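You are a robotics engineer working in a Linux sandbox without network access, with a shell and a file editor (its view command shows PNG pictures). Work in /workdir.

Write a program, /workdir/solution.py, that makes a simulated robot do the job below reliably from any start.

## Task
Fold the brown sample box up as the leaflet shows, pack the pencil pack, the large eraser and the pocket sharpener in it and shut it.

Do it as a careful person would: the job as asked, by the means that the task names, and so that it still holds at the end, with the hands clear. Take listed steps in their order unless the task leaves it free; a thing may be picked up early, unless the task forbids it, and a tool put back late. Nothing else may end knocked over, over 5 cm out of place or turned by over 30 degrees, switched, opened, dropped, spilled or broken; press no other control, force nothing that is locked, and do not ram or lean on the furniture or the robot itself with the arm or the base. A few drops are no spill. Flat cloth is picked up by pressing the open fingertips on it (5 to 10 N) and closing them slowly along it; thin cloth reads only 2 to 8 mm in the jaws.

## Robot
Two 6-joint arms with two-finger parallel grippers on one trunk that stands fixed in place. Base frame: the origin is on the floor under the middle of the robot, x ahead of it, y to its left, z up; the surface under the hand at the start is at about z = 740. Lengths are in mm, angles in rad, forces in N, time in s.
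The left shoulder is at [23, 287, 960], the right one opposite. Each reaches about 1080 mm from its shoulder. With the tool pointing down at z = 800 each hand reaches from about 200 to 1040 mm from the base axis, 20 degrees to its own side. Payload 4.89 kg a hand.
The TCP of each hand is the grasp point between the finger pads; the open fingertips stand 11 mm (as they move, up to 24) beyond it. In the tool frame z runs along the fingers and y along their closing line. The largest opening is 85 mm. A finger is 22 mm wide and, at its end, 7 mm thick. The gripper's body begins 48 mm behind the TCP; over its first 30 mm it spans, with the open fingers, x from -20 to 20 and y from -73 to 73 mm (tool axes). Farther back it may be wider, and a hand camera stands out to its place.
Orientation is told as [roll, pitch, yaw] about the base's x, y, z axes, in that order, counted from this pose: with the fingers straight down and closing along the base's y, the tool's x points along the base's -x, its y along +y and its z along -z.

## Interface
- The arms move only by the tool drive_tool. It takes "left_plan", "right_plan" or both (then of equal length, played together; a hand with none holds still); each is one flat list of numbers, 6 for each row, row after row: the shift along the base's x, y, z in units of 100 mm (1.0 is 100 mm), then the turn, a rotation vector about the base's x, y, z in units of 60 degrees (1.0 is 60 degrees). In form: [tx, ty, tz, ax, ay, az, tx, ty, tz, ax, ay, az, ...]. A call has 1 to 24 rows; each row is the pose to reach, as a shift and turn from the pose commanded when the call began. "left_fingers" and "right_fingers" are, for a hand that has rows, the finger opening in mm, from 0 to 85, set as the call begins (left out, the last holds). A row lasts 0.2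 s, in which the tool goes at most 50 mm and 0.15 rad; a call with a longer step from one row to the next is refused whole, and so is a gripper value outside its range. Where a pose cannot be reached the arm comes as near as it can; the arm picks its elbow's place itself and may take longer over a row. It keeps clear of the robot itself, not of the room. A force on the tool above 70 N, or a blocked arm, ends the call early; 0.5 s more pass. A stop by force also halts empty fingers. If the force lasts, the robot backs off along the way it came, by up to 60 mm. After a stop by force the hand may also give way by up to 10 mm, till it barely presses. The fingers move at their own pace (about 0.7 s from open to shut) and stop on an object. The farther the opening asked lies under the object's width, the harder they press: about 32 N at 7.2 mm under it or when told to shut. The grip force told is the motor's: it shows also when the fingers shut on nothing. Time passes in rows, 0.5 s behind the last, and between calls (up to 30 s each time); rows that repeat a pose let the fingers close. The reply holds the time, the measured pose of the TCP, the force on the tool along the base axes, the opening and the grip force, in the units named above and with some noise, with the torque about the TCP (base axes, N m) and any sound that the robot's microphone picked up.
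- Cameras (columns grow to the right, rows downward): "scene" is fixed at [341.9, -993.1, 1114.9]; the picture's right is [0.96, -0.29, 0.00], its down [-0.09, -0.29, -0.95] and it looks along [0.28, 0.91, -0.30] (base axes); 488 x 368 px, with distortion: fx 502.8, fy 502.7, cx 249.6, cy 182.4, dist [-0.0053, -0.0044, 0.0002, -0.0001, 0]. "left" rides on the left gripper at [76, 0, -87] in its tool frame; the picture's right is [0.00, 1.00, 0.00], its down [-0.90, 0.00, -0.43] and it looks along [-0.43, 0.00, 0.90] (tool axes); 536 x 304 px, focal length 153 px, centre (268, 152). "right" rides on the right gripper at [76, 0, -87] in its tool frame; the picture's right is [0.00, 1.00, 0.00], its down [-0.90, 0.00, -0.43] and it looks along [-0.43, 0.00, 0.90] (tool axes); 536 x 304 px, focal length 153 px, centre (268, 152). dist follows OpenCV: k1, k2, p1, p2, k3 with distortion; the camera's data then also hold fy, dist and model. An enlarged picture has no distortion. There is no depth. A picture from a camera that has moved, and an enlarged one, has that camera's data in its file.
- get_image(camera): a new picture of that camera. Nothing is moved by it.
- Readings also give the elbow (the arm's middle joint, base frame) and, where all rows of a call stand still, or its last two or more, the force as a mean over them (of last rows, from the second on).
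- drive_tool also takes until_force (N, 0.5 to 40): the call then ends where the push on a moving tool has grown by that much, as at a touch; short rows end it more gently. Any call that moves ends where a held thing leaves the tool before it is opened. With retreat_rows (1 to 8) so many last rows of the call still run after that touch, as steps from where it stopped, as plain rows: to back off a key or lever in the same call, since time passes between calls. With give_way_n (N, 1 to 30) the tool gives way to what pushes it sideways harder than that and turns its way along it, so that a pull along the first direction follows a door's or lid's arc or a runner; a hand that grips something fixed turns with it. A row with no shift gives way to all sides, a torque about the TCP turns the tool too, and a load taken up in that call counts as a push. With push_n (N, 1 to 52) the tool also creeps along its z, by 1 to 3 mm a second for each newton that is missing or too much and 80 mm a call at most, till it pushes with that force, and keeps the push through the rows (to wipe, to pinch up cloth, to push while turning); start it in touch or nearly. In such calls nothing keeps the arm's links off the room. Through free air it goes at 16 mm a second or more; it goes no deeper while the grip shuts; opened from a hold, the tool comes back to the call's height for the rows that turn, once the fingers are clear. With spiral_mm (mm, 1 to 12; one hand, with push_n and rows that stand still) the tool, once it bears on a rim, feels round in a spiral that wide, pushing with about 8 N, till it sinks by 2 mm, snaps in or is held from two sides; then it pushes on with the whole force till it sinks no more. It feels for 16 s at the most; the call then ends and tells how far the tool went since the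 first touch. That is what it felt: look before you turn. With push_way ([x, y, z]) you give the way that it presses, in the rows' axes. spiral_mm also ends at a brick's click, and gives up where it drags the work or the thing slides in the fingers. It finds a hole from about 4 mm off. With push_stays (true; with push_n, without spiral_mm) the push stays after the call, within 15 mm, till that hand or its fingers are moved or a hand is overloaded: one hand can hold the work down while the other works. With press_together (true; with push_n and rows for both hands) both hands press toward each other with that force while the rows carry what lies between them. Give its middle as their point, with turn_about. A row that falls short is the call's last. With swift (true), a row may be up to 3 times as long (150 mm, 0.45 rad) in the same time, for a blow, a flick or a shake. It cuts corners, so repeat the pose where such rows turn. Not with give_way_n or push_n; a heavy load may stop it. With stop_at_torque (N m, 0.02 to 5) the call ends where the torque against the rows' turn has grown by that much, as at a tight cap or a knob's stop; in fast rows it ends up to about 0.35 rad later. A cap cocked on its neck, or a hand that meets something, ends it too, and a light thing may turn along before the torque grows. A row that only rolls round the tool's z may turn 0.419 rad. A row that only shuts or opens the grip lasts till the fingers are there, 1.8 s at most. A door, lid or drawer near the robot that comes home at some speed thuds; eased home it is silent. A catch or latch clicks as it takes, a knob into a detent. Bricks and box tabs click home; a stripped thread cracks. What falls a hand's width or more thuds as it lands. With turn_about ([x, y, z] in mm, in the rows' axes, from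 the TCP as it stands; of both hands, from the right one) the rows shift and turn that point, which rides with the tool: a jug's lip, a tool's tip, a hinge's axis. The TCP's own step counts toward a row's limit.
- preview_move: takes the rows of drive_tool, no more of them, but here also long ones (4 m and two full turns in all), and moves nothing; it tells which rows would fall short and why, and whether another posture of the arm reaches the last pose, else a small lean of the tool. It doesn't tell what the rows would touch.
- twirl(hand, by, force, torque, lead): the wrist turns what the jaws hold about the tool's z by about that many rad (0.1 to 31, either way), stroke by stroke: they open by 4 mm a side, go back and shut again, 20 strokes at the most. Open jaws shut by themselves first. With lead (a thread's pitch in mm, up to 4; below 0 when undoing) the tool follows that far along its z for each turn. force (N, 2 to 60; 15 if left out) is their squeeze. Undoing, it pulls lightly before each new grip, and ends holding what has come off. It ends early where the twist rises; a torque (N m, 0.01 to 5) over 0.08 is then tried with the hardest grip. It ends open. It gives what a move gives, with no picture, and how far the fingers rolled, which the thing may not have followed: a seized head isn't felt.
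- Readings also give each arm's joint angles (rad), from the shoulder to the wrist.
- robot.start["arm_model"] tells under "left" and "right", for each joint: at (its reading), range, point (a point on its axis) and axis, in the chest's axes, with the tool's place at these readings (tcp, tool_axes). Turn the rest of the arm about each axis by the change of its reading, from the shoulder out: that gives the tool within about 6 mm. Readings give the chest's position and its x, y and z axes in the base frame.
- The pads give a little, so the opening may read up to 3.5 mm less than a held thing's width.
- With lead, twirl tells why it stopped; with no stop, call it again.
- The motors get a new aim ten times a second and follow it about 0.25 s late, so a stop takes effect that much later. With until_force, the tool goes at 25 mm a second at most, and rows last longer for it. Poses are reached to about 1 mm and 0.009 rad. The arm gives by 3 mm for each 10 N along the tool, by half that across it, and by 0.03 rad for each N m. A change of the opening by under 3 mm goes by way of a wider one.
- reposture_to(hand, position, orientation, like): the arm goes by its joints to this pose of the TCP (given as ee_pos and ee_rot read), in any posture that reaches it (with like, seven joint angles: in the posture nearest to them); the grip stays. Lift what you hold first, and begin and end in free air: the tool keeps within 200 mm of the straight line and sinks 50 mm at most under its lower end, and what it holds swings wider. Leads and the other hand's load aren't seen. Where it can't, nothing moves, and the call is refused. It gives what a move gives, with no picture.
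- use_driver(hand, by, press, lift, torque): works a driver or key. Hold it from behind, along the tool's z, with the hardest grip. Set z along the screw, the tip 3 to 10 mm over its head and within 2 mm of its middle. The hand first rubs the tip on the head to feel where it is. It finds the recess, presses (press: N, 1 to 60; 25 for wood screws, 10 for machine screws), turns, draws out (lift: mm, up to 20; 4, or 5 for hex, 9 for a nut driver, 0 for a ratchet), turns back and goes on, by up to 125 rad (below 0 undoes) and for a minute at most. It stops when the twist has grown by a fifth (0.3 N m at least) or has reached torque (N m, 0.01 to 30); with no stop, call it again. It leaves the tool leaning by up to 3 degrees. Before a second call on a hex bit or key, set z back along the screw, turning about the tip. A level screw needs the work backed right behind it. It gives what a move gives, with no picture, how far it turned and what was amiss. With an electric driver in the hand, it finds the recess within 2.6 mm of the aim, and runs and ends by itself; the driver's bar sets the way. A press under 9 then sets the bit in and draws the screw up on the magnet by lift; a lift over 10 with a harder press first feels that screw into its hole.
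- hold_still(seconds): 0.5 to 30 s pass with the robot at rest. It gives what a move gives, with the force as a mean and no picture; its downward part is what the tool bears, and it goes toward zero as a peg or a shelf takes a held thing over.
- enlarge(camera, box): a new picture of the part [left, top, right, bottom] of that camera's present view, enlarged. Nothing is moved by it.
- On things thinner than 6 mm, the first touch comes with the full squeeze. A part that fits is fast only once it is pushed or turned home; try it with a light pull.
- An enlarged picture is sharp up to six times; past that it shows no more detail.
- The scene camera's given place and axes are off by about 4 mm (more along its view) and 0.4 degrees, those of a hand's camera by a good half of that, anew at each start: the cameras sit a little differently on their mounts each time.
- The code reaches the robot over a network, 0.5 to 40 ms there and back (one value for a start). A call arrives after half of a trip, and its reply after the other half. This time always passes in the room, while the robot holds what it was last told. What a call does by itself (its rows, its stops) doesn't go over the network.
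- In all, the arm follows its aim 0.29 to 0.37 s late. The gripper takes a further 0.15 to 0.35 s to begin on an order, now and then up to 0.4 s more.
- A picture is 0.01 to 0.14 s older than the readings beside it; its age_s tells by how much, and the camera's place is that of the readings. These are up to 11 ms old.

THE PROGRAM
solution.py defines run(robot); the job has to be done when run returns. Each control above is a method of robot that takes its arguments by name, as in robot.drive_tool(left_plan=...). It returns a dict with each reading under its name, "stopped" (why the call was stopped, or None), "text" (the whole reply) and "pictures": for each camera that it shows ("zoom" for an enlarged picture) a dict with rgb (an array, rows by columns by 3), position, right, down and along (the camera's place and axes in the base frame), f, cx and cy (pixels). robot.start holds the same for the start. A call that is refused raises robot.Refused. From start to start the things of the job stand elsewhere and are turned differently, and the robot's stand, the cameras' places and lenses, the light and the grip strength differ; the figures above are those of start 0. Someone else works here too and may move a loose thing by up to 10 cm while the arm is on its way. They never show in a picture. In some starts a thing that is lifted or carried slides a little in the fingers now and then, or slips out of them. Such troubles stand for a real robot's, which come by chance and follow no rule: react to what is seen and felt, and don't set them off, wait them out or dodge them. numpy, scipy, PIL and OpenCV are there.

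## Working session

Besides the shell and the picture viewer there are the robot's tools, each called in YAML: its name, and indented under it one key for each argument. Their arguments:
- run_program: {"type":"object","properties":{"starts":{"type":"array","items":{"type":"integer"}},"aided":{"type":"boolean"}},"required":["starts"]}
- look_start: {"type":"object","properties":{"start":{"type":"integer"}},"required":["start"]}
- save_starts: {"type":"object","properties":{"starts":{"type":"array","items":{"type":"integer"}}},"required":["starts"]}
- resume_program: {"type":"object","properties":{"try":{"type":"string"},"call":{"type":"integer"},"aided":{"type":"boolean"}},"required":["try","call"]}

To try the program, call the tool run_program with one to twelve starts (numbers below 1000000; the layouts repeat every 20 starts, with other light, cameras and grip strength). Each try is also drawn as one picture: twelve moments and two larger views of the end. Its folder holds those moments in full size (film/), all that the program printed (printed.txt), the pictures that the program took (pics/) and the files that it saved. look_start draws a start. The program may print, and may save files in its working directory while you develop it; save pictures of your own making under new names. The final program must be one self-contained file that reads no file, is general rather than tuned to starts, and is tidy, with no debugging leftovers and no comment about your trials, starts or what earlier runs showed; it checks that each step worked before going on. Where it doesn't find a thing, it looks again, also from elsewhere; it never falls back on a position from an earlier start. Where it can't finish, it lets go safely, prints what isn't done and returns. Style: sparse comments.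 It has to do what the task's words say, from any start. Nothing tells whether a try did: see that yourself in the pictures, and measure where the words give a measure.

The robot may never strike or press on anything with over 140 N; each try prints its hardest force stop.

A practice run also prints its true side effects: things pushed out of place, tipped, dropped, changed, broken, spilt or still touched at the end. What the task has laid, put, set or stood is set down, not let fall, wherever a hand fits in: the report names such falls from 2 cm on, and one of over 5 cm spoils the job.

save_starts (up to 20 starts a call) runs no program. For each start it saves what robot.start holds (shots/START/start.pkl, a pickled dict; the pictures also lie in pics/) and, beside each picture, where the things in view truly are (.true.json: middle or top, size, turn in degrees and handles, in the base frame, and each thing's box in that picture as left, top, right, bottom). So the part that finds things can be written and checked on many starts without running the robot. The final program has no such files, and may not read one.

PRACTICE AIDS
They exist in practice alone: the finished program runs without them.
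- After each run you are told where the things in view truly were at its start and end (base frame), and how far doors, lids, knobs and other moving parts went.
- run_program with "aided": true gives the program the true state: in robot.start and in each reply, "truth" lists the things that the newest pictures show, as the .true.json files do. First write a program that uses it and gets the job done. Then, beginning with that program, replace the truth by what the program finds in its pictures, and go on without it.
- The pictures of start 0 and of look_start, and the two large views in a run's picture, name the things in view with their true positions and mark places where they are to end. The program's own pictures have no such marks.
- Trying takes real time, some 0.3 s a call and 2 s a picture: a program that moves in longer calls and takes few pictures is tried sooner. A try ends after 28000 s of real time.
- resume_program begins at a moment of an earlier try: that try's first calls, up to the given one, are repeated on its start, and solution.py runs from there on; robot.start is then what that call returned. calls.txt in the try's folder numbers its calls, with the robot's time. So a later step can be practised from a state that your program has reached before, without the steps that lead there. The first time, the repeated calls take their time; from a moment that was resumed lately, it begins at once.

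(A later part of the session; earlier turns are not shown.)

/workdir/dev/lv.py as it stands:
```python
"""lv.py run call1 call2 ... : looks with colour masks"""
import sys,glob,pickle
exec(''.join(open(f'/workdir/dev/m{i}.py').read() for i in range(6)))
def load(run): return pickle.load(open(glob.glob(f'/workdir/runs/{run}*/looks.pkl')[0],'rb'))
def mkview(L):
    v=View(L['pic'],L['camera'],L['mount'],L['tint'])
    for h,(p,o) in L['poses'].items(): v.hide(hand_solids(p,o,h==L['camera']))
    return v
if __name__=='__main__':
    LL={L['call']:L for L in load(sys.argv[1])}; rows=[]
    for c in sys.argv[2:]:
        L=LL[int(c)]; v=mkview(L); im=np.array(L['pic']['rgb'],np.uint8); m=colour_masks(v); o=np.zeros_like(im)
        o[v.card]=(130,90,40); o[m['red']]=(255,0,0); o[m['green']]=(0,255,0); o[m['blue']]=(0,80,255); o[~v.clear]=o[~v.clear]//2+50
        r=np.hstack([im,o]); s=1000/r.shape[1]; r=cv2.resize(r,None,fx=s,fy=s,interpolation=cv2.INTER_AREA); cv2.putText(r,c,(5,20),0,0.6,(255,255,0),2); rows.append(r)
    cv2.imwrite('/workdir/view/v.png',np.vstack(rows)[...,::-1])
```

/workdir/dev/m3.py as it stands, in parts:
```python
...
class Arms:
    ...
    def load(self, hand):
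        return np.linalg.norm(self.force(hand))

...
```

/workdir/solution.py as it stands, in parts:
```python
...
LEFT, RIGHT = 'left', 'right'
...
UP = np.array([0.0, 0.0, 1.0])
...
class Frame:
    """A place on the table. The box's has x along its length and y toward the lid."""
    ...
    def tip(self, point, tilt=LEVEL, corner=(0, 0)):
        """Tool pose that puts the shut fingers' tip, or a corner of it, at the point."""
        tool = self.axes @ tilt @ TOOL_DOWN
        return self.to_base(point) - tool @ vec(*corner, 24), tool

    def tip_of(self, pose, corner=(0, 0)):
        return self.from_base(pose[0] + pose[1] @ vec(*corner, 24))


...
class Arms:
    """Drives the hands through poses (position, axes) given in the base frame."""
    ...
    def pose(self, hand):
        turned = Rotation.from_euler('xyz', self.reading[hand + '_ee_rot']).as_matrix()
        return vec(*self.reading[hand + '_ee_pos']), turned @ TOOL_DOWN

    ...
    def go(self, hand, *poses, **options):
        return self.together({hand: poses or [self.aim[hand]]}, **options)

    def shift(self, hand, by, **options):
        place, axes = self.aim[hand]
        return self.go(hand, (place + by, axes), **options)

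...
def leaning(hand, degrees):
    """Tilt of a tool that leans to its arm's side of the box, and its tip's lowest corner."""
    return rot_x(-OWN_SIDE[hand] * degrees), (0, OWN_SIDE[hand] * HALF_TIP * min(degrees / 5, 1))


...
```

```bash
cd /workdir; dev/B final; cp solution.py dev/sol_v2.py; grep -B2 -A3 'force on the' runs/048_start3/log.txt | sed 's/<fold[a-z_]*:[0-9]*//; s/stopped in row/row/'| cut -c1-135; for s in 9 2 15 3; do tail -7 runs/048_start$s/log.txt | grep fit | cut -c1-120; done; sed -n '/=== step 6/,/=== step 7/p' runs/048_start15/log.txt | sed 's/<fold[a-z_]*:[0-9]*//' | cut -c1-125 | sed -n '8,24p'
```

```text
#232 t418 arrive:529<raise_edge:747  L(-151.9,211.4,31.4)F(-1,0,-0) r(0.6,191.8,4.7)F(-4,-1,34) B+0.8,-0.5,-0.4/12 
#233 t419 raise_edge:748  L(-162.6,211.0,6.4)F(-0,1,-0) r(0.6,191.8,4.7)F(-3,-2,32) B+0.8,-0.5,-0.4/12 
#235 t421 press:545<raise_edge:749 STOP R(0.2,192.2,5.6)F(-3,-1,2) B+1.8,-0.6,-0.4/12 row 1 (left hand): the force on the too
#236 t422 press:545<raise_edge:749  R(1.0,192.4,5.0)F(-2,-2,9) B+1.8,-0.6,-0.4/12 
#237 t424 press:545<raise_edge:749  R(1.0,192.3,4.9)F(-4,1,18) B+1.8,-0.6,-0.4/12 
#238 t424 press:545<raise_edge:749  R(1.1,192.3,4.9)F(-3,-1,27) B+1.8,-0.6,-0.4/12 
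   fit #358 share 0.56 moved -7.3,12.0,-5.8 back:76 wing1:88 wing-1:89 flap:95 lid:87
   fit #360 share 0.60 moved 0.8,-13.5,0.2 back:93 wing1:87 wing-1:90 flap:95 lid:85
   fit #361 share 0.57 moved 1.2,-17.3,0.0 back:90 wing1:88 wing-1:90 flap:95 lid:89
   fit #361 share 0.57 moved -10.6,7.8,-3.7 back:90 wing1:88 wing-1:90 flap:95 lid:90
   fit #358 share 0.72 moved 0.9,-1.0,0.3 back:53 lid:50
   fit #360 share 0.49 moved 0.8,-6.7,1.6 back:84 wing1:90 wing-1:93 flap:95 lid:85
   fit #361 share 0.85 moved -0.0,1.6,-1.4 back:92 wing1:90 wing-1:93 flap:94 lid:87
   fit #361 share 0.82 moved -6.0,22.4,-9.6 back:96 wing1:90 wing-1:93 flap:95 lid:82
   fit #365 share 0.49 moved -12.8,7.8,6.3 back:85 wing1:92 wing-1:93 flap:95 lid:89
   fit #367 share 0.36 moved -0.7,-13.5,2.3 back:94 wing1:92 wing-1:93 flap:95 lid:85
   fit #368 share 0.59 moved 1.6,6.0,-1.5 back:88 wing1:92 wing-1:93 flap:95 lid:92
   fit #368 share 0.79 moved -22.4,34.6,7.4 back:97 wing1:92 wing-1:93 flap:94 lid:81
   fit #364 share 0.80 moved 0.4,-1.4,-0.0 back:52 lid:50
   fit #366 share 0.53 moved 0.0,-8.9,1.0 back:80 wing1:92 wing-1:93 flap:95 lid:80
   fit #367 share 0.81 moved 0.4,7.2,-1.2 back:95 wing1:93 wing-1:93 flap:95 lid:83
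   fit #367 share 0.39 moved 4.0,-17.9,-2.1 back:97 wing1:92 wing-1:93 flap:95 lid:79
#205 t375 press:545<hold:550  R(1.1,193.2,4.6)F(-3,-3,30) B+0.5,+18.6,+0.3/10 
#206 t376 press:545<hold:550  R(1.2,193.2,4.5)F(-1,-1,33) B+0.5,+18.6,+0.3/10 
#207 t379 to_lookout:650<look:656  L(-0.8,330.8,269.1)F(-0,-1,0) r(1.1,193.2,4.5)F(-1,-2,34) B+0.5,+18.6,+0.3/10 
   fit #208 share 1.00 moved 0.3,18.8,-0.2 back:10
   look left B+0.2,-0.2,+0.5/10 bw=10 iw=97 lbe=92 ls=89 rbe=89 rs=89 wt=82
#209 t382 unpin:732<pin:727  R(-1.6,172.5,25.8)F(1,1,-0) B+0.5,-1.0,+0.5/10 
#210 t384 lift:563<unpin:733  R(-1.8,172.7,110.8)F(0,1,1) B+0.5,-1.0,+0.5/10 
#211 t385 arrive:529<pin:715  R(-0.2,192.1,61.9)F(1,0,-0) B+0.5,-1.0,+0.5/10 
#212 t389 pin:716 STOP R(-0.7,192.1,5.5)F(-0,0,2) B+0.5,-1.4,+0.5/11 
#213 t390 press:545<hold:550  R(-0.6,192.1,4.6)F(-1,-1,8) B+0.5,-1.4,+0.5/11 
#214 t391 press:545<hold:550  R(-0.6,192.1,4.6)F(-2,-1,16) B+0.5,-1.4,+0.5/11 
#215 t392 press:545<hold:550  R(-0.5,192.1,4.6)F(-3,-1,23) B+0.5,-1.4,+0.5/11 
#216 t393 press:545<hold:550  R(-0.5,192.1,4.5)F(-4,-3,31) B+0.5,-1.4,+0.5/11 
#217 t394 to_lookout:650<look:656  L(0.7,331.3,269.9)F(0,1,0) r(-0.5,192.1,4.5)F(-4,-2,32) B+0.5,-1.4,+0.5/11 
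   fit #218 share 1.00 moved -0.4,-0.6,0.0 back:11
   look left B+0.9,-0.7,+0.5/11 bw=11 iw=97 lbe=92 ls=89 rbe=89 rs=89 wt=82
#219 t396 fold:967  L(111.0,292.3,150.6)F(-0,1,-1) r(-0.1,192.7,4.5)F(-3,-3,32) B+0.9,-0.7,+0.5/11 
```

```bash
cd /workdir; grep -n 'STOP' runs/048_start3/log.txt | grep -v 'pin:\|set_down' | cut -c1-170; sed -n '/=== step 2/,/=== step 3/p' runs/048_start3/log.txt | sed 's/<fold[a-z_]*:[0-9]*//' | cut -c1-135 | sed -n '27,52p'; python3 dev/lv.py 048_start9 358 360
```

```text
257:#235 t421 press:545<raise_edge:749 STOP R(0.2,192.2,5.6)F(-3,-1,2) B+1.8,-0.6,-0.4/12 stopped in row 1 (left hand): the force on the too
389:#355 t654 shut:1150<persist:1175 STOP R(-0.4,-72.9,51.9)F(0,-0,1) B+0.3,-1.2,-0.1 lf=89 
#31 t54 fold:809  L(-110.5,131.8,130.7)F(-0,-1,1) r(0.4,-16.4,4.1)F(-4,-3,35) B+0.6,-0.3,+0.1 
#32 t56 arrive:529<raise_edge:747  L(-162.9,14.9,26.1)F(0,-0,-0) r(0.4,-16.4,4.1)F(-4,-3,35) B+0.6,-0.3,+0.1 
#33 t57 raise_edge:748  L(-175.1,14.2,7.9)F(-0,-0,-0) r(0.4,-16.4,4.1)F(-3,-4,34) B+0.6,-0.3,+0.1 
#34 t59 raise_edge:749  L(-175.4,15.0,0.4)F(-0,0,-1) r(0.5,-16.4,4.1)F(-4,-4,35) B+0.6,-0.3,+0.1 
#35 t60 raise_edge:754  L(-175.4,15.0,0.5)F(-0,-0,0) r(0.5,-16.4,4.1)F(-3,-3,35) B+0.6,-0.3,+0.1 
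#36 t61 raise_edge:754  L(-175.7,14.6,-0.1)F(0,0,0) r(0.5,-16.4,4.1)F(-4,-3,35) B+0.6,-0.3,+0.1 
#37 t62 raise_edge:755  L(-171.9,15.4,-0.1)F(-6,0,4) r(0.5,-16.3,4.1)F(-3,-3,35) B+0.6,-0.3,+0.1 
#38 t63 press:545<raise_edge:756  L(-171.9,15.4,0.0)F(-13,2,6) r(0.5,-16.3,4.1)F(-2,-4,34) B+0.6,-0.3,+0.1 
#39 t66 raise_edge:762  L(-150.2,14.7,35.0)F(-1,0,0) r(-0.0,-16.3,3.9)F(-1,-2,34) B+0.7,-0.2,+0.1 ls=4 
#40 t66 raise_edge:766  L(-153.6,14.7,43.6)F(0,0,1) r(-0.0,-16.3,3.9)F(-2,-3,35) B+0.7,-0.2,+0.1 
#41 t70 to_lookout:650<look:656  L(5.5,241.8,273.6)F(1,-0,0) r(-0.1,-16.3,3.9)F(-3,-2,35) B+0.7,-0.2,+0.1 
   fit #42 share 0.97 moved -0.1,0.4,-0.2 ear1-1:-13 ear11:-12 side1:86
   look left B+0.8,-0.7,+0.3 ls=4 rbe=-12 rfe=-12 rs=86
#43 t73 arrive:529<raise_edge:747  L(-166.6,11.4,27.6)F(0,0,0) r(0.1,-16.7,3.9)F(-3,-2,35) B+0.8,-0.7,+0.3 
#44 t74 arrive:529<raise_edge:747  L(-161.8,16.1,30.3)F(-0,-0,0) r(0.1,-16.7,3.9)F(-2,-1,34) B+0.8,-0.7,+0.3 
#45 t76 raise_edge:748  L(-177.7,18.1,6.7)F(-0,1,0) r(0.1,-16.6,3.9)F(-1,-2,34) B+0.8,-0.7,+0.3 
#47 t78 press:545<raise_edge:749  R(0.6,-16.4,4.2)F(-2,-1,15) B+0.8,+0.3,+0.3 
#48 t79 press:545<raise_edge:749  R(0.6,-16.4,4.2)F(-4,-2,28) B+0.8,+0.3,+0.3 
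#49 t80 press:545<raise_edge:749  R(0.7,-16.5,4.2)F(-4,1,31) B+0.8,+0.3,+0.3 
#49 t80 raise_edge:749  L(-176.3,16.4,0.0)F(1,1,2) r(0.7,-16.5,4.2)F(-4,1,31) B+0.8,+0.3,+0.3 
#50 t82 raise_edge:755  L(-172.1,17.1,0.2)F(-0,-0,1) r(0.6,-16.5,4.2)F(-4,1,32) B+0.8,+0.3,+0.3 
#51 t83 press:545<raise_edge:756  L(-171.8,17.3,-0.1)F(-10,1,3) r(0.7,-16.4,4.2)F(-3,2,31) B+0.8,+0.3,+0.3 
#52 t84 press:545<raise_edge:756  L(-171.6,17.3,-0.1)F(-12,1,4) r(0.9,-16.5,4.2)F(-2,1,32) B+1.8,+0.3,+0.3 
#53 t85 press:545<raise_edge:756  L(-170.8,17.3,0.0)F(-14,1,5) r(1.6,-16.6,4.3)F(-1,0,31) B+1.8,-0.7,+0.3 
#54 t86 press:545<raise_edge:756  L(-170.2,17.4,0.0)F(-15,-0,5) r(2.1,-16.7,4.3)F(1,1,31) B+2.8,-0.6,+0.3 
#55 t88 raise_edge:762  L(-151.1,17.3,37.1)F(-6,0,2) r(0.2,-16.7,4.3)F(3,0,30) B+0.2,-0.6,+0.3 ls=58 
```

View /workdir/view/v.png

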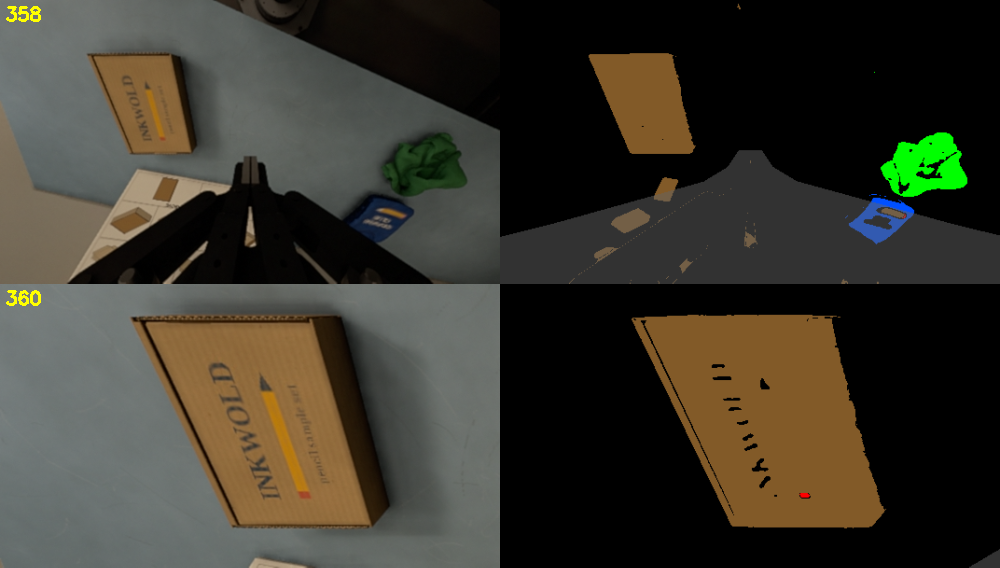

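```bash
cd /workdir; cat dev/m[0-5].py > solution.py; cat >> solution.py <<'E'
def run(robot):
    A=Arms(robot); print(robot.start['left_joint angles'],robot.start['left_elbow'],robot.start['left_ee_pos'],robot.start['left_force'])
    robot.enlarge(camera='scene',box=[60,20,400,276]); robot.get_image(camera='right')
    for k in range(3):
        r=robot.hold_still(seconds=0.5); print('still',r['left_force'],r['stopped'])
    for dz in (-4.4,-3,7,-4.4,-3):
        ok=A.shift(LEFT,dz*UP,wait=1); r=A.reading; print(dz,r['left_ee_pos'],r['left_force'],r['left_wrist_torque'],r['stopped'])
E
```

```text
(no output)
```

resume_program:
  try: "048_start3"
  call: 233

```text
start 3: the program ran to its end; ended at 422 s after 10 calls; force stops 3, the hardest at 80 N; side effects: sample box flap is still touched; picture: runs/049_start3/film.png
truly, at the start (base frame, mm): brown sample box middle [484.0, 117.0, 741.0], turned -1.0 degrees; pencil pack middle [521.0, -281.0, 748.0], turned -64.0 degrees; brown sample box inside top [484.0, 118.0, 743.0], turned -1.0 degrees; large eraser middle [353.0, 507.0, 748.0], turned -98.0 degrees; pocket sharpener middle [422.0, 539.0, 749.0], turned 161.0 degrees; brown sample box right front ear middle [620.0, 7.0, 741.0], turned to -0.0 degrees (shut 90.0, open 0.0); brown sample box front wall middle [482.0, 11.0, 741.0], turned to -0.0 degrees (shut 90.0, open 0.0); brown sample box wall top middle [482.0, -17.0, 741.0], turned to -0.0 degrees (shut 90.0, open 0.0); brown sample box inner wall middle [481.0, -43.0, 741.0], turned to -0.0 degrees (shut 90.0, open 0.0); leaflet middle [790.0, 59.0, 873.0], turned -93.0 degrees; brown sample box right side middle [622.0, 114.0, 741.0], turned to 0.0 degrees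 (shut 90.0, open 0.0); brown sample box lid flap middle [489.0, 419.0, 741.0], turned to 0.0 degrees (shut 90.0, open 0.0); brown sample box right back ear middle [624.0, 220.0, 741.0], turned to 0.0 degrees (shut 90.0, open 0.0); brown sample box back wall middle [486.0, 222.0, 741.0], turned to -0.0 degrees (shut 90.0, open 0.0); brown sample box left front ear middle [344.0, 12.0, 741.0], turned to -0.0 degrees (shut 90.0, open 0.0); green t-shirt middle [459.0, 743.0, 773.0]
truly, at the end (base frame, mm): brown sample box middle [493.0, 132.0, 742.0], turned -3.0 degrees; pencil pack middle [521.0, -281.0, 748.0], turned -64.0 degrees; brown sample box inside top [493.0, 133.0, 743.0], turned -3.0 degrees; large eraser middle [353.0, 507.0, 748.0], turned -98.0 degrees; pocket sharpener middle [422.0, 539.0, 749.0], turned 161.0 degrees; brown sample box lid flap middle [509.0, 434.0, 742.0], turned to -0.2 degrees (shut 90.0, open 0.0); brown sample box left lid wing middle [377.0, 348.0, 742.0], turned to 0.1 degrees (shut 90.0, open 0.0); brown sample box lid middle [504.0, 338.0, 742.0], turned to 0.0 degrees (shut 90.0, open 0.0); brown sample box left back ear middle [408.0, 215.0, 767.0], turned to 89.3 degrees (shut 90.0, open 0.0); brown sample box back wall middle [499.0, 237.0, 742.0], turned to -0.0 degrees (shut 90.0, open 0.0); brown sample box right lid wing middle [632.0, 334.0, 742.0], turned to 0.0 degrees (shut 90.0, open 0.0); brown sample box left side middle [377.0, 138.0, 766.0], turned to 85.8 degrees (shut 90.0, open 0.0); brown sample box right back ear middle [586.0, 204.0, 767.0], turned to 92.2 degrees (shut 90.0, open 0.0); brown sample box left front ear middle [402.0, 59.0, 768.0], turned to 91.0 degrees (shut 90.0, open 0.0); green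 t-shirt middle [459.0, 743.0, 773.0]; brown sample box right side middle [608.0, 125.0, 766.0], turned to 86.0 degrees (shut 90.0, open 0.0)
truly, parts that move: brown sample box right front ear turns from 90 (shut) to 0 (open) degrees: -0 at the start, -27.9 to 155.5 on the way, 72.6 at the end; brown sample box front wall turns from 90 (shut) to 0 (open) degrees: -0 at the start, -0.3 to 0.5 on the way, 0.5 at the end; brown sample box wall top turns from 90 (shut) to 0 (open) degrees: -0 at the start, -0.4 to 6.2 on the way, 0.1 at the end; brown sample box inner wall turns from 90 (shut) to 0 (open) degrees: -0 at the start, -0.8 to 18.3 on the way, 12 at the end; brown sample box right side turns from 90 (shut) to 0 (open) degrees: 0 at the start, 0 to 146.8 on the way, 86 at the end; brown sample box lid flap turns from 90 (shut) to 0 (open) degrees: 0 at the start, -0.3 to 0 on the way, -0.2 at the end; brown sample box right back ear turns from 90 (shut) to 0 (open) degrees: 0 at the start, -27.9 to 159.3 on the way, 92.2 at the end; brown sample box back wall turns from 90 (shut) to 0 (open) degrees: -0 at the start, -0 to 0.2 on the way, -0 at the end
[-0.19, -0.04, 0.0, 2.618, 2.594, 1.555, -0.244] [43.8, 409.3, 1385.9] [376.8, 340.5, 813.1] [0.3, -0.6, 0.2]
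still [0.0, -0.4, 0.5] None
still [-0.5, 1.0, 0.4] None
still [-0.2, -0.5, 0.3] None
-4.4 [376.4, 340.1, 809.0] [1.0, 0.5, -0.8] [-0.03, 0.0, 0.01] None
-3 [375.5, 340.6, 806.0] [-0.5, -0.3, -0.3] [-0.02, 0.02, 0.01] None
7 [376.7, 341.2, 813.6] [-0.2, -0.1, -0.8] [0.03, 0.0, 0.01] None
-4.4 [376.5, 340.3, 809.4] [-0.6, -0.5, 0.6] [0.01, 0.01, -0.01] None
-3 [376.1, 340.3, 806.3] [-0.1, 0.4, 0.2] [-0.02, -0.01, -0.02] None
```

```bash
cd /workdir; ls runs/049*/pics | tail; python3 dev/vw.py last 'pics/*zoom*' 1 1.6 -1:
```

```text
274_zoom.json
274_zoom.png
275_right.json
275_right.png
/workdir/runs/049_start3 1
```

```bash
cd /workdir; python3 - <<'E'
import pickle,numpy as np
s=pickle.load(open('shots/3/start.pkl','rb')); m=s['arm_model']['left']
for k,v in m.items(): print(k,np.round(v,2).tolist())
print(s['chest position'])
E
```

```text
at [-0.53, -0.15, 0.0, 1.96, 1.81, 1.57, -0.53]
range [[-2.97, 2.97], [-1.66, 1.95], [0.0, 0.0], [0.03, 2.86], [-1.15, 4.76], [-2.97, 2.97], [-3.05, 3.05]]
point [[60.0, 420.0, 0.0], [129.5, 300.7, 0.0], [129.5, 300.7, 0.0], [9.1, 382.2, 420.3], [338.5, 574.1, 328.8], [402.4, 464.3, 328.8], [488.8, 514.6, 228.8]]
axis [[0.0, 0.0, -1.0], [-0.5, 0.86, 0.0], [0.0, 0.0, 0.0], [-0.5, 0.86, 0.0], [0.5, -0.86, 0.0], [0.86, 0.5, 0.0], [-0.0, 0.0, 1.0]]Traceback (most recent call last):
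  File "<stdin>", line 3, in <module>
    return _wrapfunc(a, 'round', decimals=decimals, out=out)
    return _wrapit(obj, method, *args, **kwds)
    result = getattr(arr, method)(*args, **kwds)
numpy._core._exceptions._UFuncOutputCastingError: Cannot cast ufunc 'multiply' output from dtype('float64') to dtype('bool') with casting rule 'same_kind'
```

View /workdir/view/v.png

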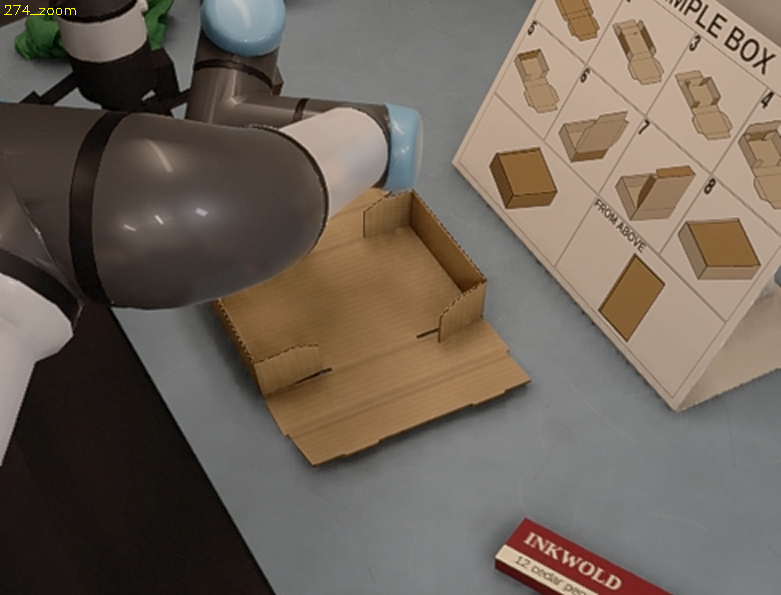

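```bash
cd /workdir; cat dev/m[0-5].py > solution.py; cat >> solution.py <<'E'
def run(robot):
    A=Arms(robot); F=Frame(484,117,-1); f=open('log.txt','w')
    def g(tag,*ps,**k):
        ok=A.go(LEFT,*[F.tip(p) for p in ps],**k); r=A.reading
        print(tag,np.round(F.tip_of(A.pose(LEFT)),1).tolist(),np.round(r['left_force']).tolist(),(r['stopped'] or '')[:140],file=f,flush=True)
    g('in',(-110,250,150),fingers=0)
    for y,x in ((210,-164),(15,-176)):
        for z0 in (40,0):
            for k in range(5):
                print('--',y,z0,file=f)
                g('a',(x+14,y,90+z0),(x+14,y,30+z0)); g('b',(x+14,y,7+z0),(x,y,7+z0),step=8); g('c',(x,y,2+z0),(x,y,-1+z0),wait=1); g('d',(x+2,y,-1+z0),step=1,wait=1); g('e',(x,y,20+z0))
        print(A.reading['left_joint angles'],file=f); robot.get_image(camera='left')
    g('up',(-110,15,200))
E
```

```text
(no output)
```

run_program:
  starts: [3]
  aided: true

```text
start 3: the program ran to its end; ended at 138 s after 104 calls; force stops 6, the hardest at 70 N; side effects: none; picture: runs/050_start3/film.png
truly, at the start (base frame, mm): brown sample box middle [484.0, 117.0, 741.0], turned -1.0 degrees; pencil pack middle [521.0, -281.0, 748.0], turned -64.0 degrees; brown sample box inside top [484.0, 118.0, 743.0], turned -1.0 degrees; large eraser middle [353.0, 507.0, 748.0], turned -98.0 degrees; pocket sharpener middle [422.0, 539.0, 749.0], turned 161.0 degrees; brown sample box right front ear middle [620.0, 7.0, 741.0], turned to -0.0 degrees (shut 90.0, open 0.0); brown sample box front wall middle [482.0, 11.0, 741.0], turned to -0.0 degrees (shut 90.0, open 0.0); brown sample box wall top middle [482.0, -17.0, 741.0], turned to -0.0 degrees (shut 90.0, open 0.0); brown sample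 box inner wall middle [481.0, -43.0, 741.0], turned to -0.0 degrees (shut 90.0, open 0.0); leaflet middle [790.0, 59.0, 873.0], turned -93.0 degrees; brown sample box right side middle [622.0, 114.0, 741.0], turned to 0.0 degrees (shut 90.0, open 0.0); brown sample box lid flap middle [489.0, 419.0, 741.0], turned to 0.0 degrees (shut 90.0, open 0.0); brown sample box right back ear middle [624.0, 220.0, 741.0], turned to 0.0 degrees (shut 90.0, open 0.0); brown sample box back wall middle [486.0, 222.0, 741.0], turned to -0.0 degrees (shut 90.0, open 0.0); brown sample box left front ear middle [344.0, 12.0, 741.0], turned to -0.0 degrees (shut 90.0, open 0.0); green t-shirt middle [459.0, 743.0, 773.0]
truly, at the end (base frame, mm): brown sample box middle [484.0, 117.0, 741.0], turned -1.0 degrees; pencil pack middle [521.0, -281.0, 748.0], turned -64.0 degrees; brown sample box inside top [484.0, 118.0, 743.0], turned -1.0 degrees; large eraser middle [353.0, 507.0, 748.0], turned -98.0 degrees; pocket sharpener middle [422.0, 539.0, 749.0], turned 161.0 degrees; brown sample box left side middle [346.0, 119.0, 741.0], turned to 0.0 degrees (shut 90.0, open 0.0); brown sample box left back ear middle [348.0, 224.0, 741.0], turned to 0.0 degrees (shut 90.0, open 0.0); brown sample box left front ear middle [344.0, 12.0, 741.0], turned to -0.0 degrees (shut 90.0, open 0.0); brown sample box back wall middle [486.0, 222.0, 741.0], turned to -0.0 degrees (shut 90.0, open 0.0); brown sample box front wall middle [482.0, 11.0, 741.0], turned to -0.0 degrees (shut 90.0, open 0.0); brown sample box right front ear middle [620.0, 7.0, 741.0], turned to -0.0 degrees (shut 90.0, open 0.0); brown sample box wall top middle [482.0, -17.0, 741.0], turned to -0.0 degrees (shut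 90.0, open 0.0); brown sample box left lid wing middle [360.0, 328.0, 741.0], turned to 0.0 degrees (shut 90.0, open 0.0); brown sample box inner wall middle [481.0, -43.0, 741.0], turned to -0.0 degrees (shut 90.0, open 0.0); brown sample box right side middle [622.0, 114.0, 741.0], turned to 0.0 degrees (shut 90.0, open 0.0); leaflet middle [790.0, 59.0, 873.0], turned -93.0 degrees
truly, parts that move: brown sample box right front ear turns from 90 (shut) to 0 (open) degrees: -0 at the start, -0 to -0 on the way, -0 at the end; brown sample box front wall turns from 90 (shut) to 0 (open) degrees: -0 at the start, -0 to -0 on the way, -0 at the end; brown sample box wall top turns from 90 (shut) to 0 (open) degrees: -0 at the start, -0 to -0 on the way, -0 at the end; brown sample box inner wall turns from 90 (shut) to 0 (open) degrees: -0 at the start, -0 to -0 on the way, -0 at the end; brown sample box right side turns from 90 (shut) to 0 (open) degrees: 0 at the start, 0 to 0 on the way, 0 at the end; brown sample box lid flap turns from 90 (shut) to 0 (open) degrees: 0 at the start, 0 to 0 on the way, 0 at the end; brown sample box right back ear turns from 90 (shut) to 0 (open) degrees: 0 at the start, 0 to 0 on the way, 0 at the end; brown sample box back wall turns from 90 (shut) to 0 (open) degrees: -0 at the start, -0 to -0 on the way, -0 at the end
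```

```bash
cd /workdir; f=$(ls -d runs/050*)/log.txt; grep -E 'row|stop' $f | cut -c1-220; grep -E '^\[' $f; awk '/^--/{n++} n==6||n==7||n==16||n==17' $f | cut -c1-60 | paste - - - - - - | cut -c1-260;  python3 dev/vw.py last 'pics/*left*' 2 0.9 -2:
```

```text
c [-164.8, 209.4, -0.1] [0.0, 0.0, 2.0] stopped in row 3 (left hand): the force on the tool passed its limit at 70 N (the readings are from after the stop); the commanded pose is n
c [-162.7, 210.0, -0.2] [-0.0, -0.0, -0.0] stopped in row 3 (left hand): the force on the tool passed its limit at 70 N (the readings are from after the stop); the commanded pose is n
c [-165.8, 209.6, 0.1] [-0.0, 0.0, 0.0] stopped in row 3 (left hand): the force on the tool passed its limit at 70 N (the readings are from after the stop); the commanded pose is n
d [-163.0, 210.3, 0.0] [-1.0, -1.0, 1.0] stopped in row 5 (left hand): the force on the tool passed its limit at 70 N (the readings are from after the stop); the commanded pose is n
c [-165.6, 210.1, 0.0] [1.0, -0.0, -1.0] stopped in row 3 (left hand): the force on the tool passed its limit at 70 N (the readings are from after the stop); the commanded pose is n
d [-163.1, 210.0, 1.9] [-1.0, -0.0, -0.0] stopped in row 5 (left hand): the force on the tool passed its limit at 70 N (the readings are from after the stop); the commanded pose is n
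[-0.166, -0.023, 0.0, 2.759, 2.735, 1.576, -0.183]
[0.494, 0.19, 0.0, 2.491, 2.683, 1.573, 0.476]
-- 210 0	a [-147.6, 211.4, 29.7] [-1.0, -0.0, 1.0] 	b [-164.9, 210.4, 6.0] [-0.0, 0.0, 0.0] 	c [-164.8, 209.4, -0.1] [0.0, 0.0, 2.0] stopped in row 3 (le	d [-161.9, 209.7, 0.1] [-1.0, -0.0, 0.0] 	e [-164.4, 209.6, 22.4] [0.0, -0.0, 0.0] 
-- 210 0	a [-149.2, 212.2, 30.1] [-0.0, -1.0, 0.0] 	b [-163.8, 208.5, 6.2] [0.0, -0.0, -1.0] 	c [-163.9, 208.5, 0.1] [-2.0, 0.0, 4.0] 	d [-162.6, 209.0, 0.0] [-1.0, 2.0, 4.0] 	e [-166.2, 208.0, 20.0] [0.0, 0.0, -1.0] 
-- 15 0	a [-162.1, 16.0, 29.1] [-0.0, 0.0, 1.0] 	b [-176.8, 14.9, 7.2] [1.0, -1.0, -0.0] 	c [-176.9, 14.9, -0.2] [-0.0, -0.0, 0.0] 	d [-174.2, 15.2, -0.1] [-0.0, 0.0, 3.0] 	e [-176.9, 14.5, 20.1] [-0.0, 1.0, 0.0] 
-- 15 0	a [-163.6, 17.9, 28.0] [0.0, 0.0, 0.0] 	b [-175.4, 14.7, 7.7] [-1.0, 0.0, -0.0] 	c [-175.5, 14.3, -0.1] [-1.0, -2.0, 3.0] 	d [-173.5, 14.3, -0.1] [0.0, 0.0, -0.0] 	e [-174.4, 14.6, 19.6] [0.0, -0.0, -0.0] 
/workdir/runs/050_start3 2
```

View /workdir/view/v.png

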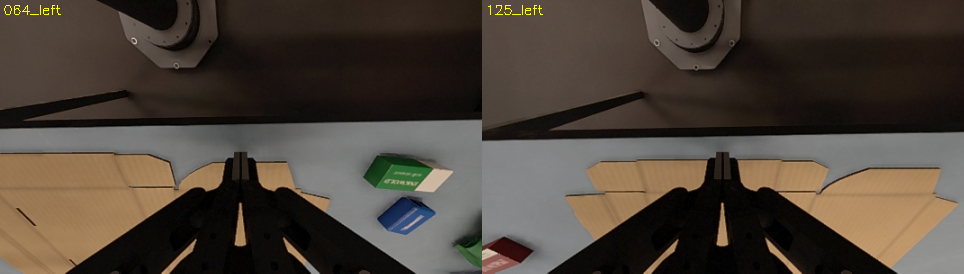

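```bash
cd /workdir; cat dev/m[0-5].py > solution.py; cat >> solution.py <<'E'
def run(robot):
    A=Arms(robot); F=Frame(484,117,-1); f=open('log.txt','w')
    def g(tag,*ps,**k):
        ok=A.go(LEFT,*[F.tip(p,*tl) for p in ps],**k); r=A.reading
        if tag in 'cd': print(tag,f"{F.tip_of(A.pose(LEFT),tl[1])[2]:.1f}/{r['left_force'][2]:.0f}",'STOP' if r['stopped'] else '',end=' ',file=f,flush=True)
    tl=leaning(LEFT,0); g('in',(-110,250,150),fingers=0); y,x=210,-164
    for lean,z in ((10,-1),(18,-1),(28,-1),(0,0.8)):
        tl=leaning(LEFT,lean); print('\n--',lean,z,file=f)
        for k in range(7):
            g('a',(x+14,y,60),(x+14,y,30)); g('b',(x+14,y,7),(x,y,7),step=8); g('c',(x,y,2.5),(x,y,z),wait=1); g('d',(x+2,y,z),step=1,wait=1); g('e',(x,y,20))
        print(A.reading['left_joint angles'],file=f)
    g('up',(-110,215,200))
E
```

```text
(no output)
```

run_program:
  starts: [3]
  aided: true

```text
start 3: the program ran to its end; ended at 178 s after 142 calls; force stops 1, the hardest at 70 N; side effects: none; picture: runs/051_start3/film.png
truly, at the start (base frame, mm): brown sample box middle [484.0, 117.0, 741.0], turned -1.0 degrees; pencil pack middle [521.0, -281.0, 748.0], turned -64.0 degrees; brown sample box inside top [484.0, 118.0, 743.0], turned -1.0 degrees; large eraser middle [353.0, 507.0, 748.0], turned -98.0 degrees; pocket sharpener middle [422.0, 539.0, 749.0], turned 161.0 degrees; brown sample box right front ear middle [620.0, 7.0, 741.0], turned to -0.0 degrees (shut 90.0, open 0.0); brown sample box front wall middle [482.0, 11.0, 741.0], turned to -0.0 degrees (shut 90.0, open 0.0); brown sample box wall top middle [482.0, -17.0, 741.0], turned to -0.0 degrees (shut 90.0, open 0.0); brown sample box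 inner wall middle [481.0, -43.0, 741.0], turned to -0.0 degrees (shut 90.0, open 0.0); leaflet middle [790.0, 59.0, 873.0], turned -93.0 degrees; brown sample box right side middle [622.0, 114.0, 741.0], turned to 0.0 degrees (shut 90.0, open 0.0); brown sample box lid flap middle [489.0, 419.0, 741.0], turned to 0.0 degrees (shut 90.0, open 0.0); brown sample box right back ear middle [624.0, 220.0, 741.0], turned to 0.0 degrees (shut 90.0, open 0.0); brown sample box back wall middle [486.0, 222.0, 741.0], turned to -0.0 degrees (shut 90.0, open 0.0); brown sample box left front ear middle [344.0, 12.0, 741.0], turned to -0.0 degrees (shut 90.0, open 0.0); green t-shirt middle [459.0, 743.0, 773.0]
truly, at the end (base frame, mm): brown sample box middle [486.0, 116.0, 742.0], turned -1.0 degrees; pencil pack middle [521.0, -281.0, 748.0], turned -64.0 degrees; brown sample box inside top [486.0, 118.0, 743.0], turned -1.0 degrees; large eraser middle [353.0, 507.0, 748.0], turned -98.0 degrees; pocket sharpener middle [422.0, 539.0, 749.0], turned 161.0 degrees; brown sample box left lid wing middle [362.0, 328.0, 742.0], turned to -0.1 degrees (shut 90.0, open 0.0); brown sample box lid middle [490.0, 323.0, 742.0], turned to -0.0 degrees (shut 90.0, open 0.0); brown sample box left back ear middle [350.0, 224.0, 742.0], turned to 0.0 degrees (shut 90.0, open 0.0); brown sample box lid flap middle [492.0, 419.0, 742.0], turned to -0.0 degrees (shut 90.0, open 0.0); brown sample box back wall middle [488.0, 222.0, 742.0], turned to 0.0 degrees (shut 90.0, open 0.0); brown sample box right front ear middle [621.0, 6.0, 741.0], turned to 0.0 degrees (shut 90.0, open 0.0); brown sample box front wall middle [483.0, 11.0, 742.0], turned to 0.0 degrees (shut 90.0, open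 0.0); brown sample box wall top middle [483.0, -17.0, 742.0], turned to -0.0 degrees (shut 90.0, open 0.0); brown sample box inner wall middle [482.0, -44.0, 742.0], turned to -0.0 degrees (shut 90.0, open 0.0); leaflet middle [790.0, 59.0, 873.0], turned -93.0 degrees; brown sample box right side middle [624.0, 114.0, 741.0], turned to 0.0 degrees (shut 90.0, open 0.0)
truly, parts that move: brown sample box right front ear turns from 90 (shut) to 0 (open) degrees: -0 at the start, -0 to -0 on the way, 0 at the end; brown sample box front wall turns from 90 (shut) to 0 (open) degrees: -0 at the start, -0 to -0 on the way, 0 at the end; brown sample box wall top turns from 90 (shut) to 0 (open) degrees: -0 at the start, -0 to -0 on the way, -0 at the end; brown sample box inner wall turns from 90 (shut) to 0 (open) degrees: -0 at the start, -0 to -0 on the way, -0 at the end; brown sample box right side turns from 90 (shut) to 0 (open) degrees: 0 at the start, 0 to 0 on the way, 0 at the end; brown sample box lid flap turns from 90 (shut) to 0 (open) degrees: 0 at the start, 0 to 0 on the way, -0 at the end; brown sample box right back ear turns from 90 (shut) to 0 (open) degrees: 0 at the start, 0 to 0 on the way, 0 at the end; brown sample box back wall turns from 90 (shut) to 0 (open) degrees: -0 at the start, -0 to -0 on the way, 0 at the end
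```

```bash
cd /workdir; cat runs/051*/log.txt
```

```text
-- 10 -1
c 5.9/-0  d 3.9/-1  c 6.0/0  d 6.0/-1  c 8.2/-0  d 8.2/-0  c 3.7/-0  d 3.8/0  c 5.9/0  d 5.9/-0  c 1.9/7  d 1.9/4  c 4.1/-0  d 4.2/0  [-0.325, 0.033, 0.0, 2.786, 2.761, 1.408, -0.346]

-- 18 -1
c 7.6/-1  d 7.5/0  c 5.0/-1  d 5.0/0  c 7.0/0  d 6.0/0  c 5.2/0  d 5.2/-0  c 6.9/0  d 6.9/-0  c 5.9/0  d 5.9/1  c 5.2/-0  d 5.2/1  [-0.454, 0.026, 0.0, 2.779, 2.662, 1.293, -0.489]

-- 28 -1
c 5.6/-0  d 5.6/0  c 6.5/0  d 4.5/0  c 7.3/0  d 7.1/-1  c 8.0/-0  d 7.2/-1  c 6.5/-1  d 5.4/-0  c 7.6/0  d 7.6/-1  c 5.3/-0  d 4.3/0  [-0.618, 0.047, 0.0, 2.773, 2.513, 1.183, -0.7]

-- 0 0.8
c -0.1/2  d -0.1/0  c 0.9/2  d -0.1/4 STOP c 0.5/0  d 0.8/-0  c 0.4/0  d 1.5/0  c 0.1/1  d 1.2/-0  c 2.7/-1  d 1.6/0  c 1.5/1  d 1.2/-0  [-0.173, -0.045, 0.0, 2.761, 2.716, 1.573, -0.192]
```

```bash
cd /workdir; ls; ls dev; cat dev/B; wc -l dev/m*.py dev/dbg.py
```

```text
dev
pics
runs
shots
solution.py
start0
view
B
L
S
base.py
dbg.py
e1.py
e10.py
e11.py
e12.py
e13.py
e14.py
e15.py
e16.py
e17.py
e18.py
e19.py
e2.py
e20.py
e21.py
e22.py
e23.py
e24.py
e25.py
e26.py
e27.py
e3.py
e4.py
e5.py
e6.py
e7.py
e8.py
e9.py
ed.py
lv.py
m0.py
m1.py
m2.py
m3.py
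m4.py
m4_old.txt
m5.py
m5_old.txt
sol_v1.py
sol_v2.py
steps.py
summ.py
t1.py
t2.py
t3.py
t4.py
t5.py
t6.py
t7.py
vw.py
x.py
#!/usr/bin/env python3
"""B [upto] | B run step [upto] | B final"""
import sys,glob,pickle
src=''.join(open(f'/workdir/dev/m{i}.py').read() for i in range(6)); a=sys.argv[1:]
if a!=['final']:
    state,frm,upto=None,0,99
    if len(a)==1: upto=int(a[0])
    if len(a)>=2:
        d=glob.glob(f'/workdir/runs/{a[0]}*')[0]; frm=int(a[1].rstrip('r')); state=open(f'{d}/state{a[1]}.pkl','rb').read(); upto=int(a[2]) if len(a)>2 else 99
        print(d,'call',pickle.loads(state)['call'])
    src+=open('/workdir/dev/dbg.py').read()+f'\nFROM,UPTO,STATE={frm},{upto},{state!r}\n'
compile(src,'s','exec'); open('/workdir/solution.py','w').write(src)
  150 dev/m0.py
  197 dev/m1.py
   87 dev/m2.py
  130 dev/m3.py
  412 dev/m4.py
  227 dev/m5.py
   97 dev/dbg.py
 1300 total
```

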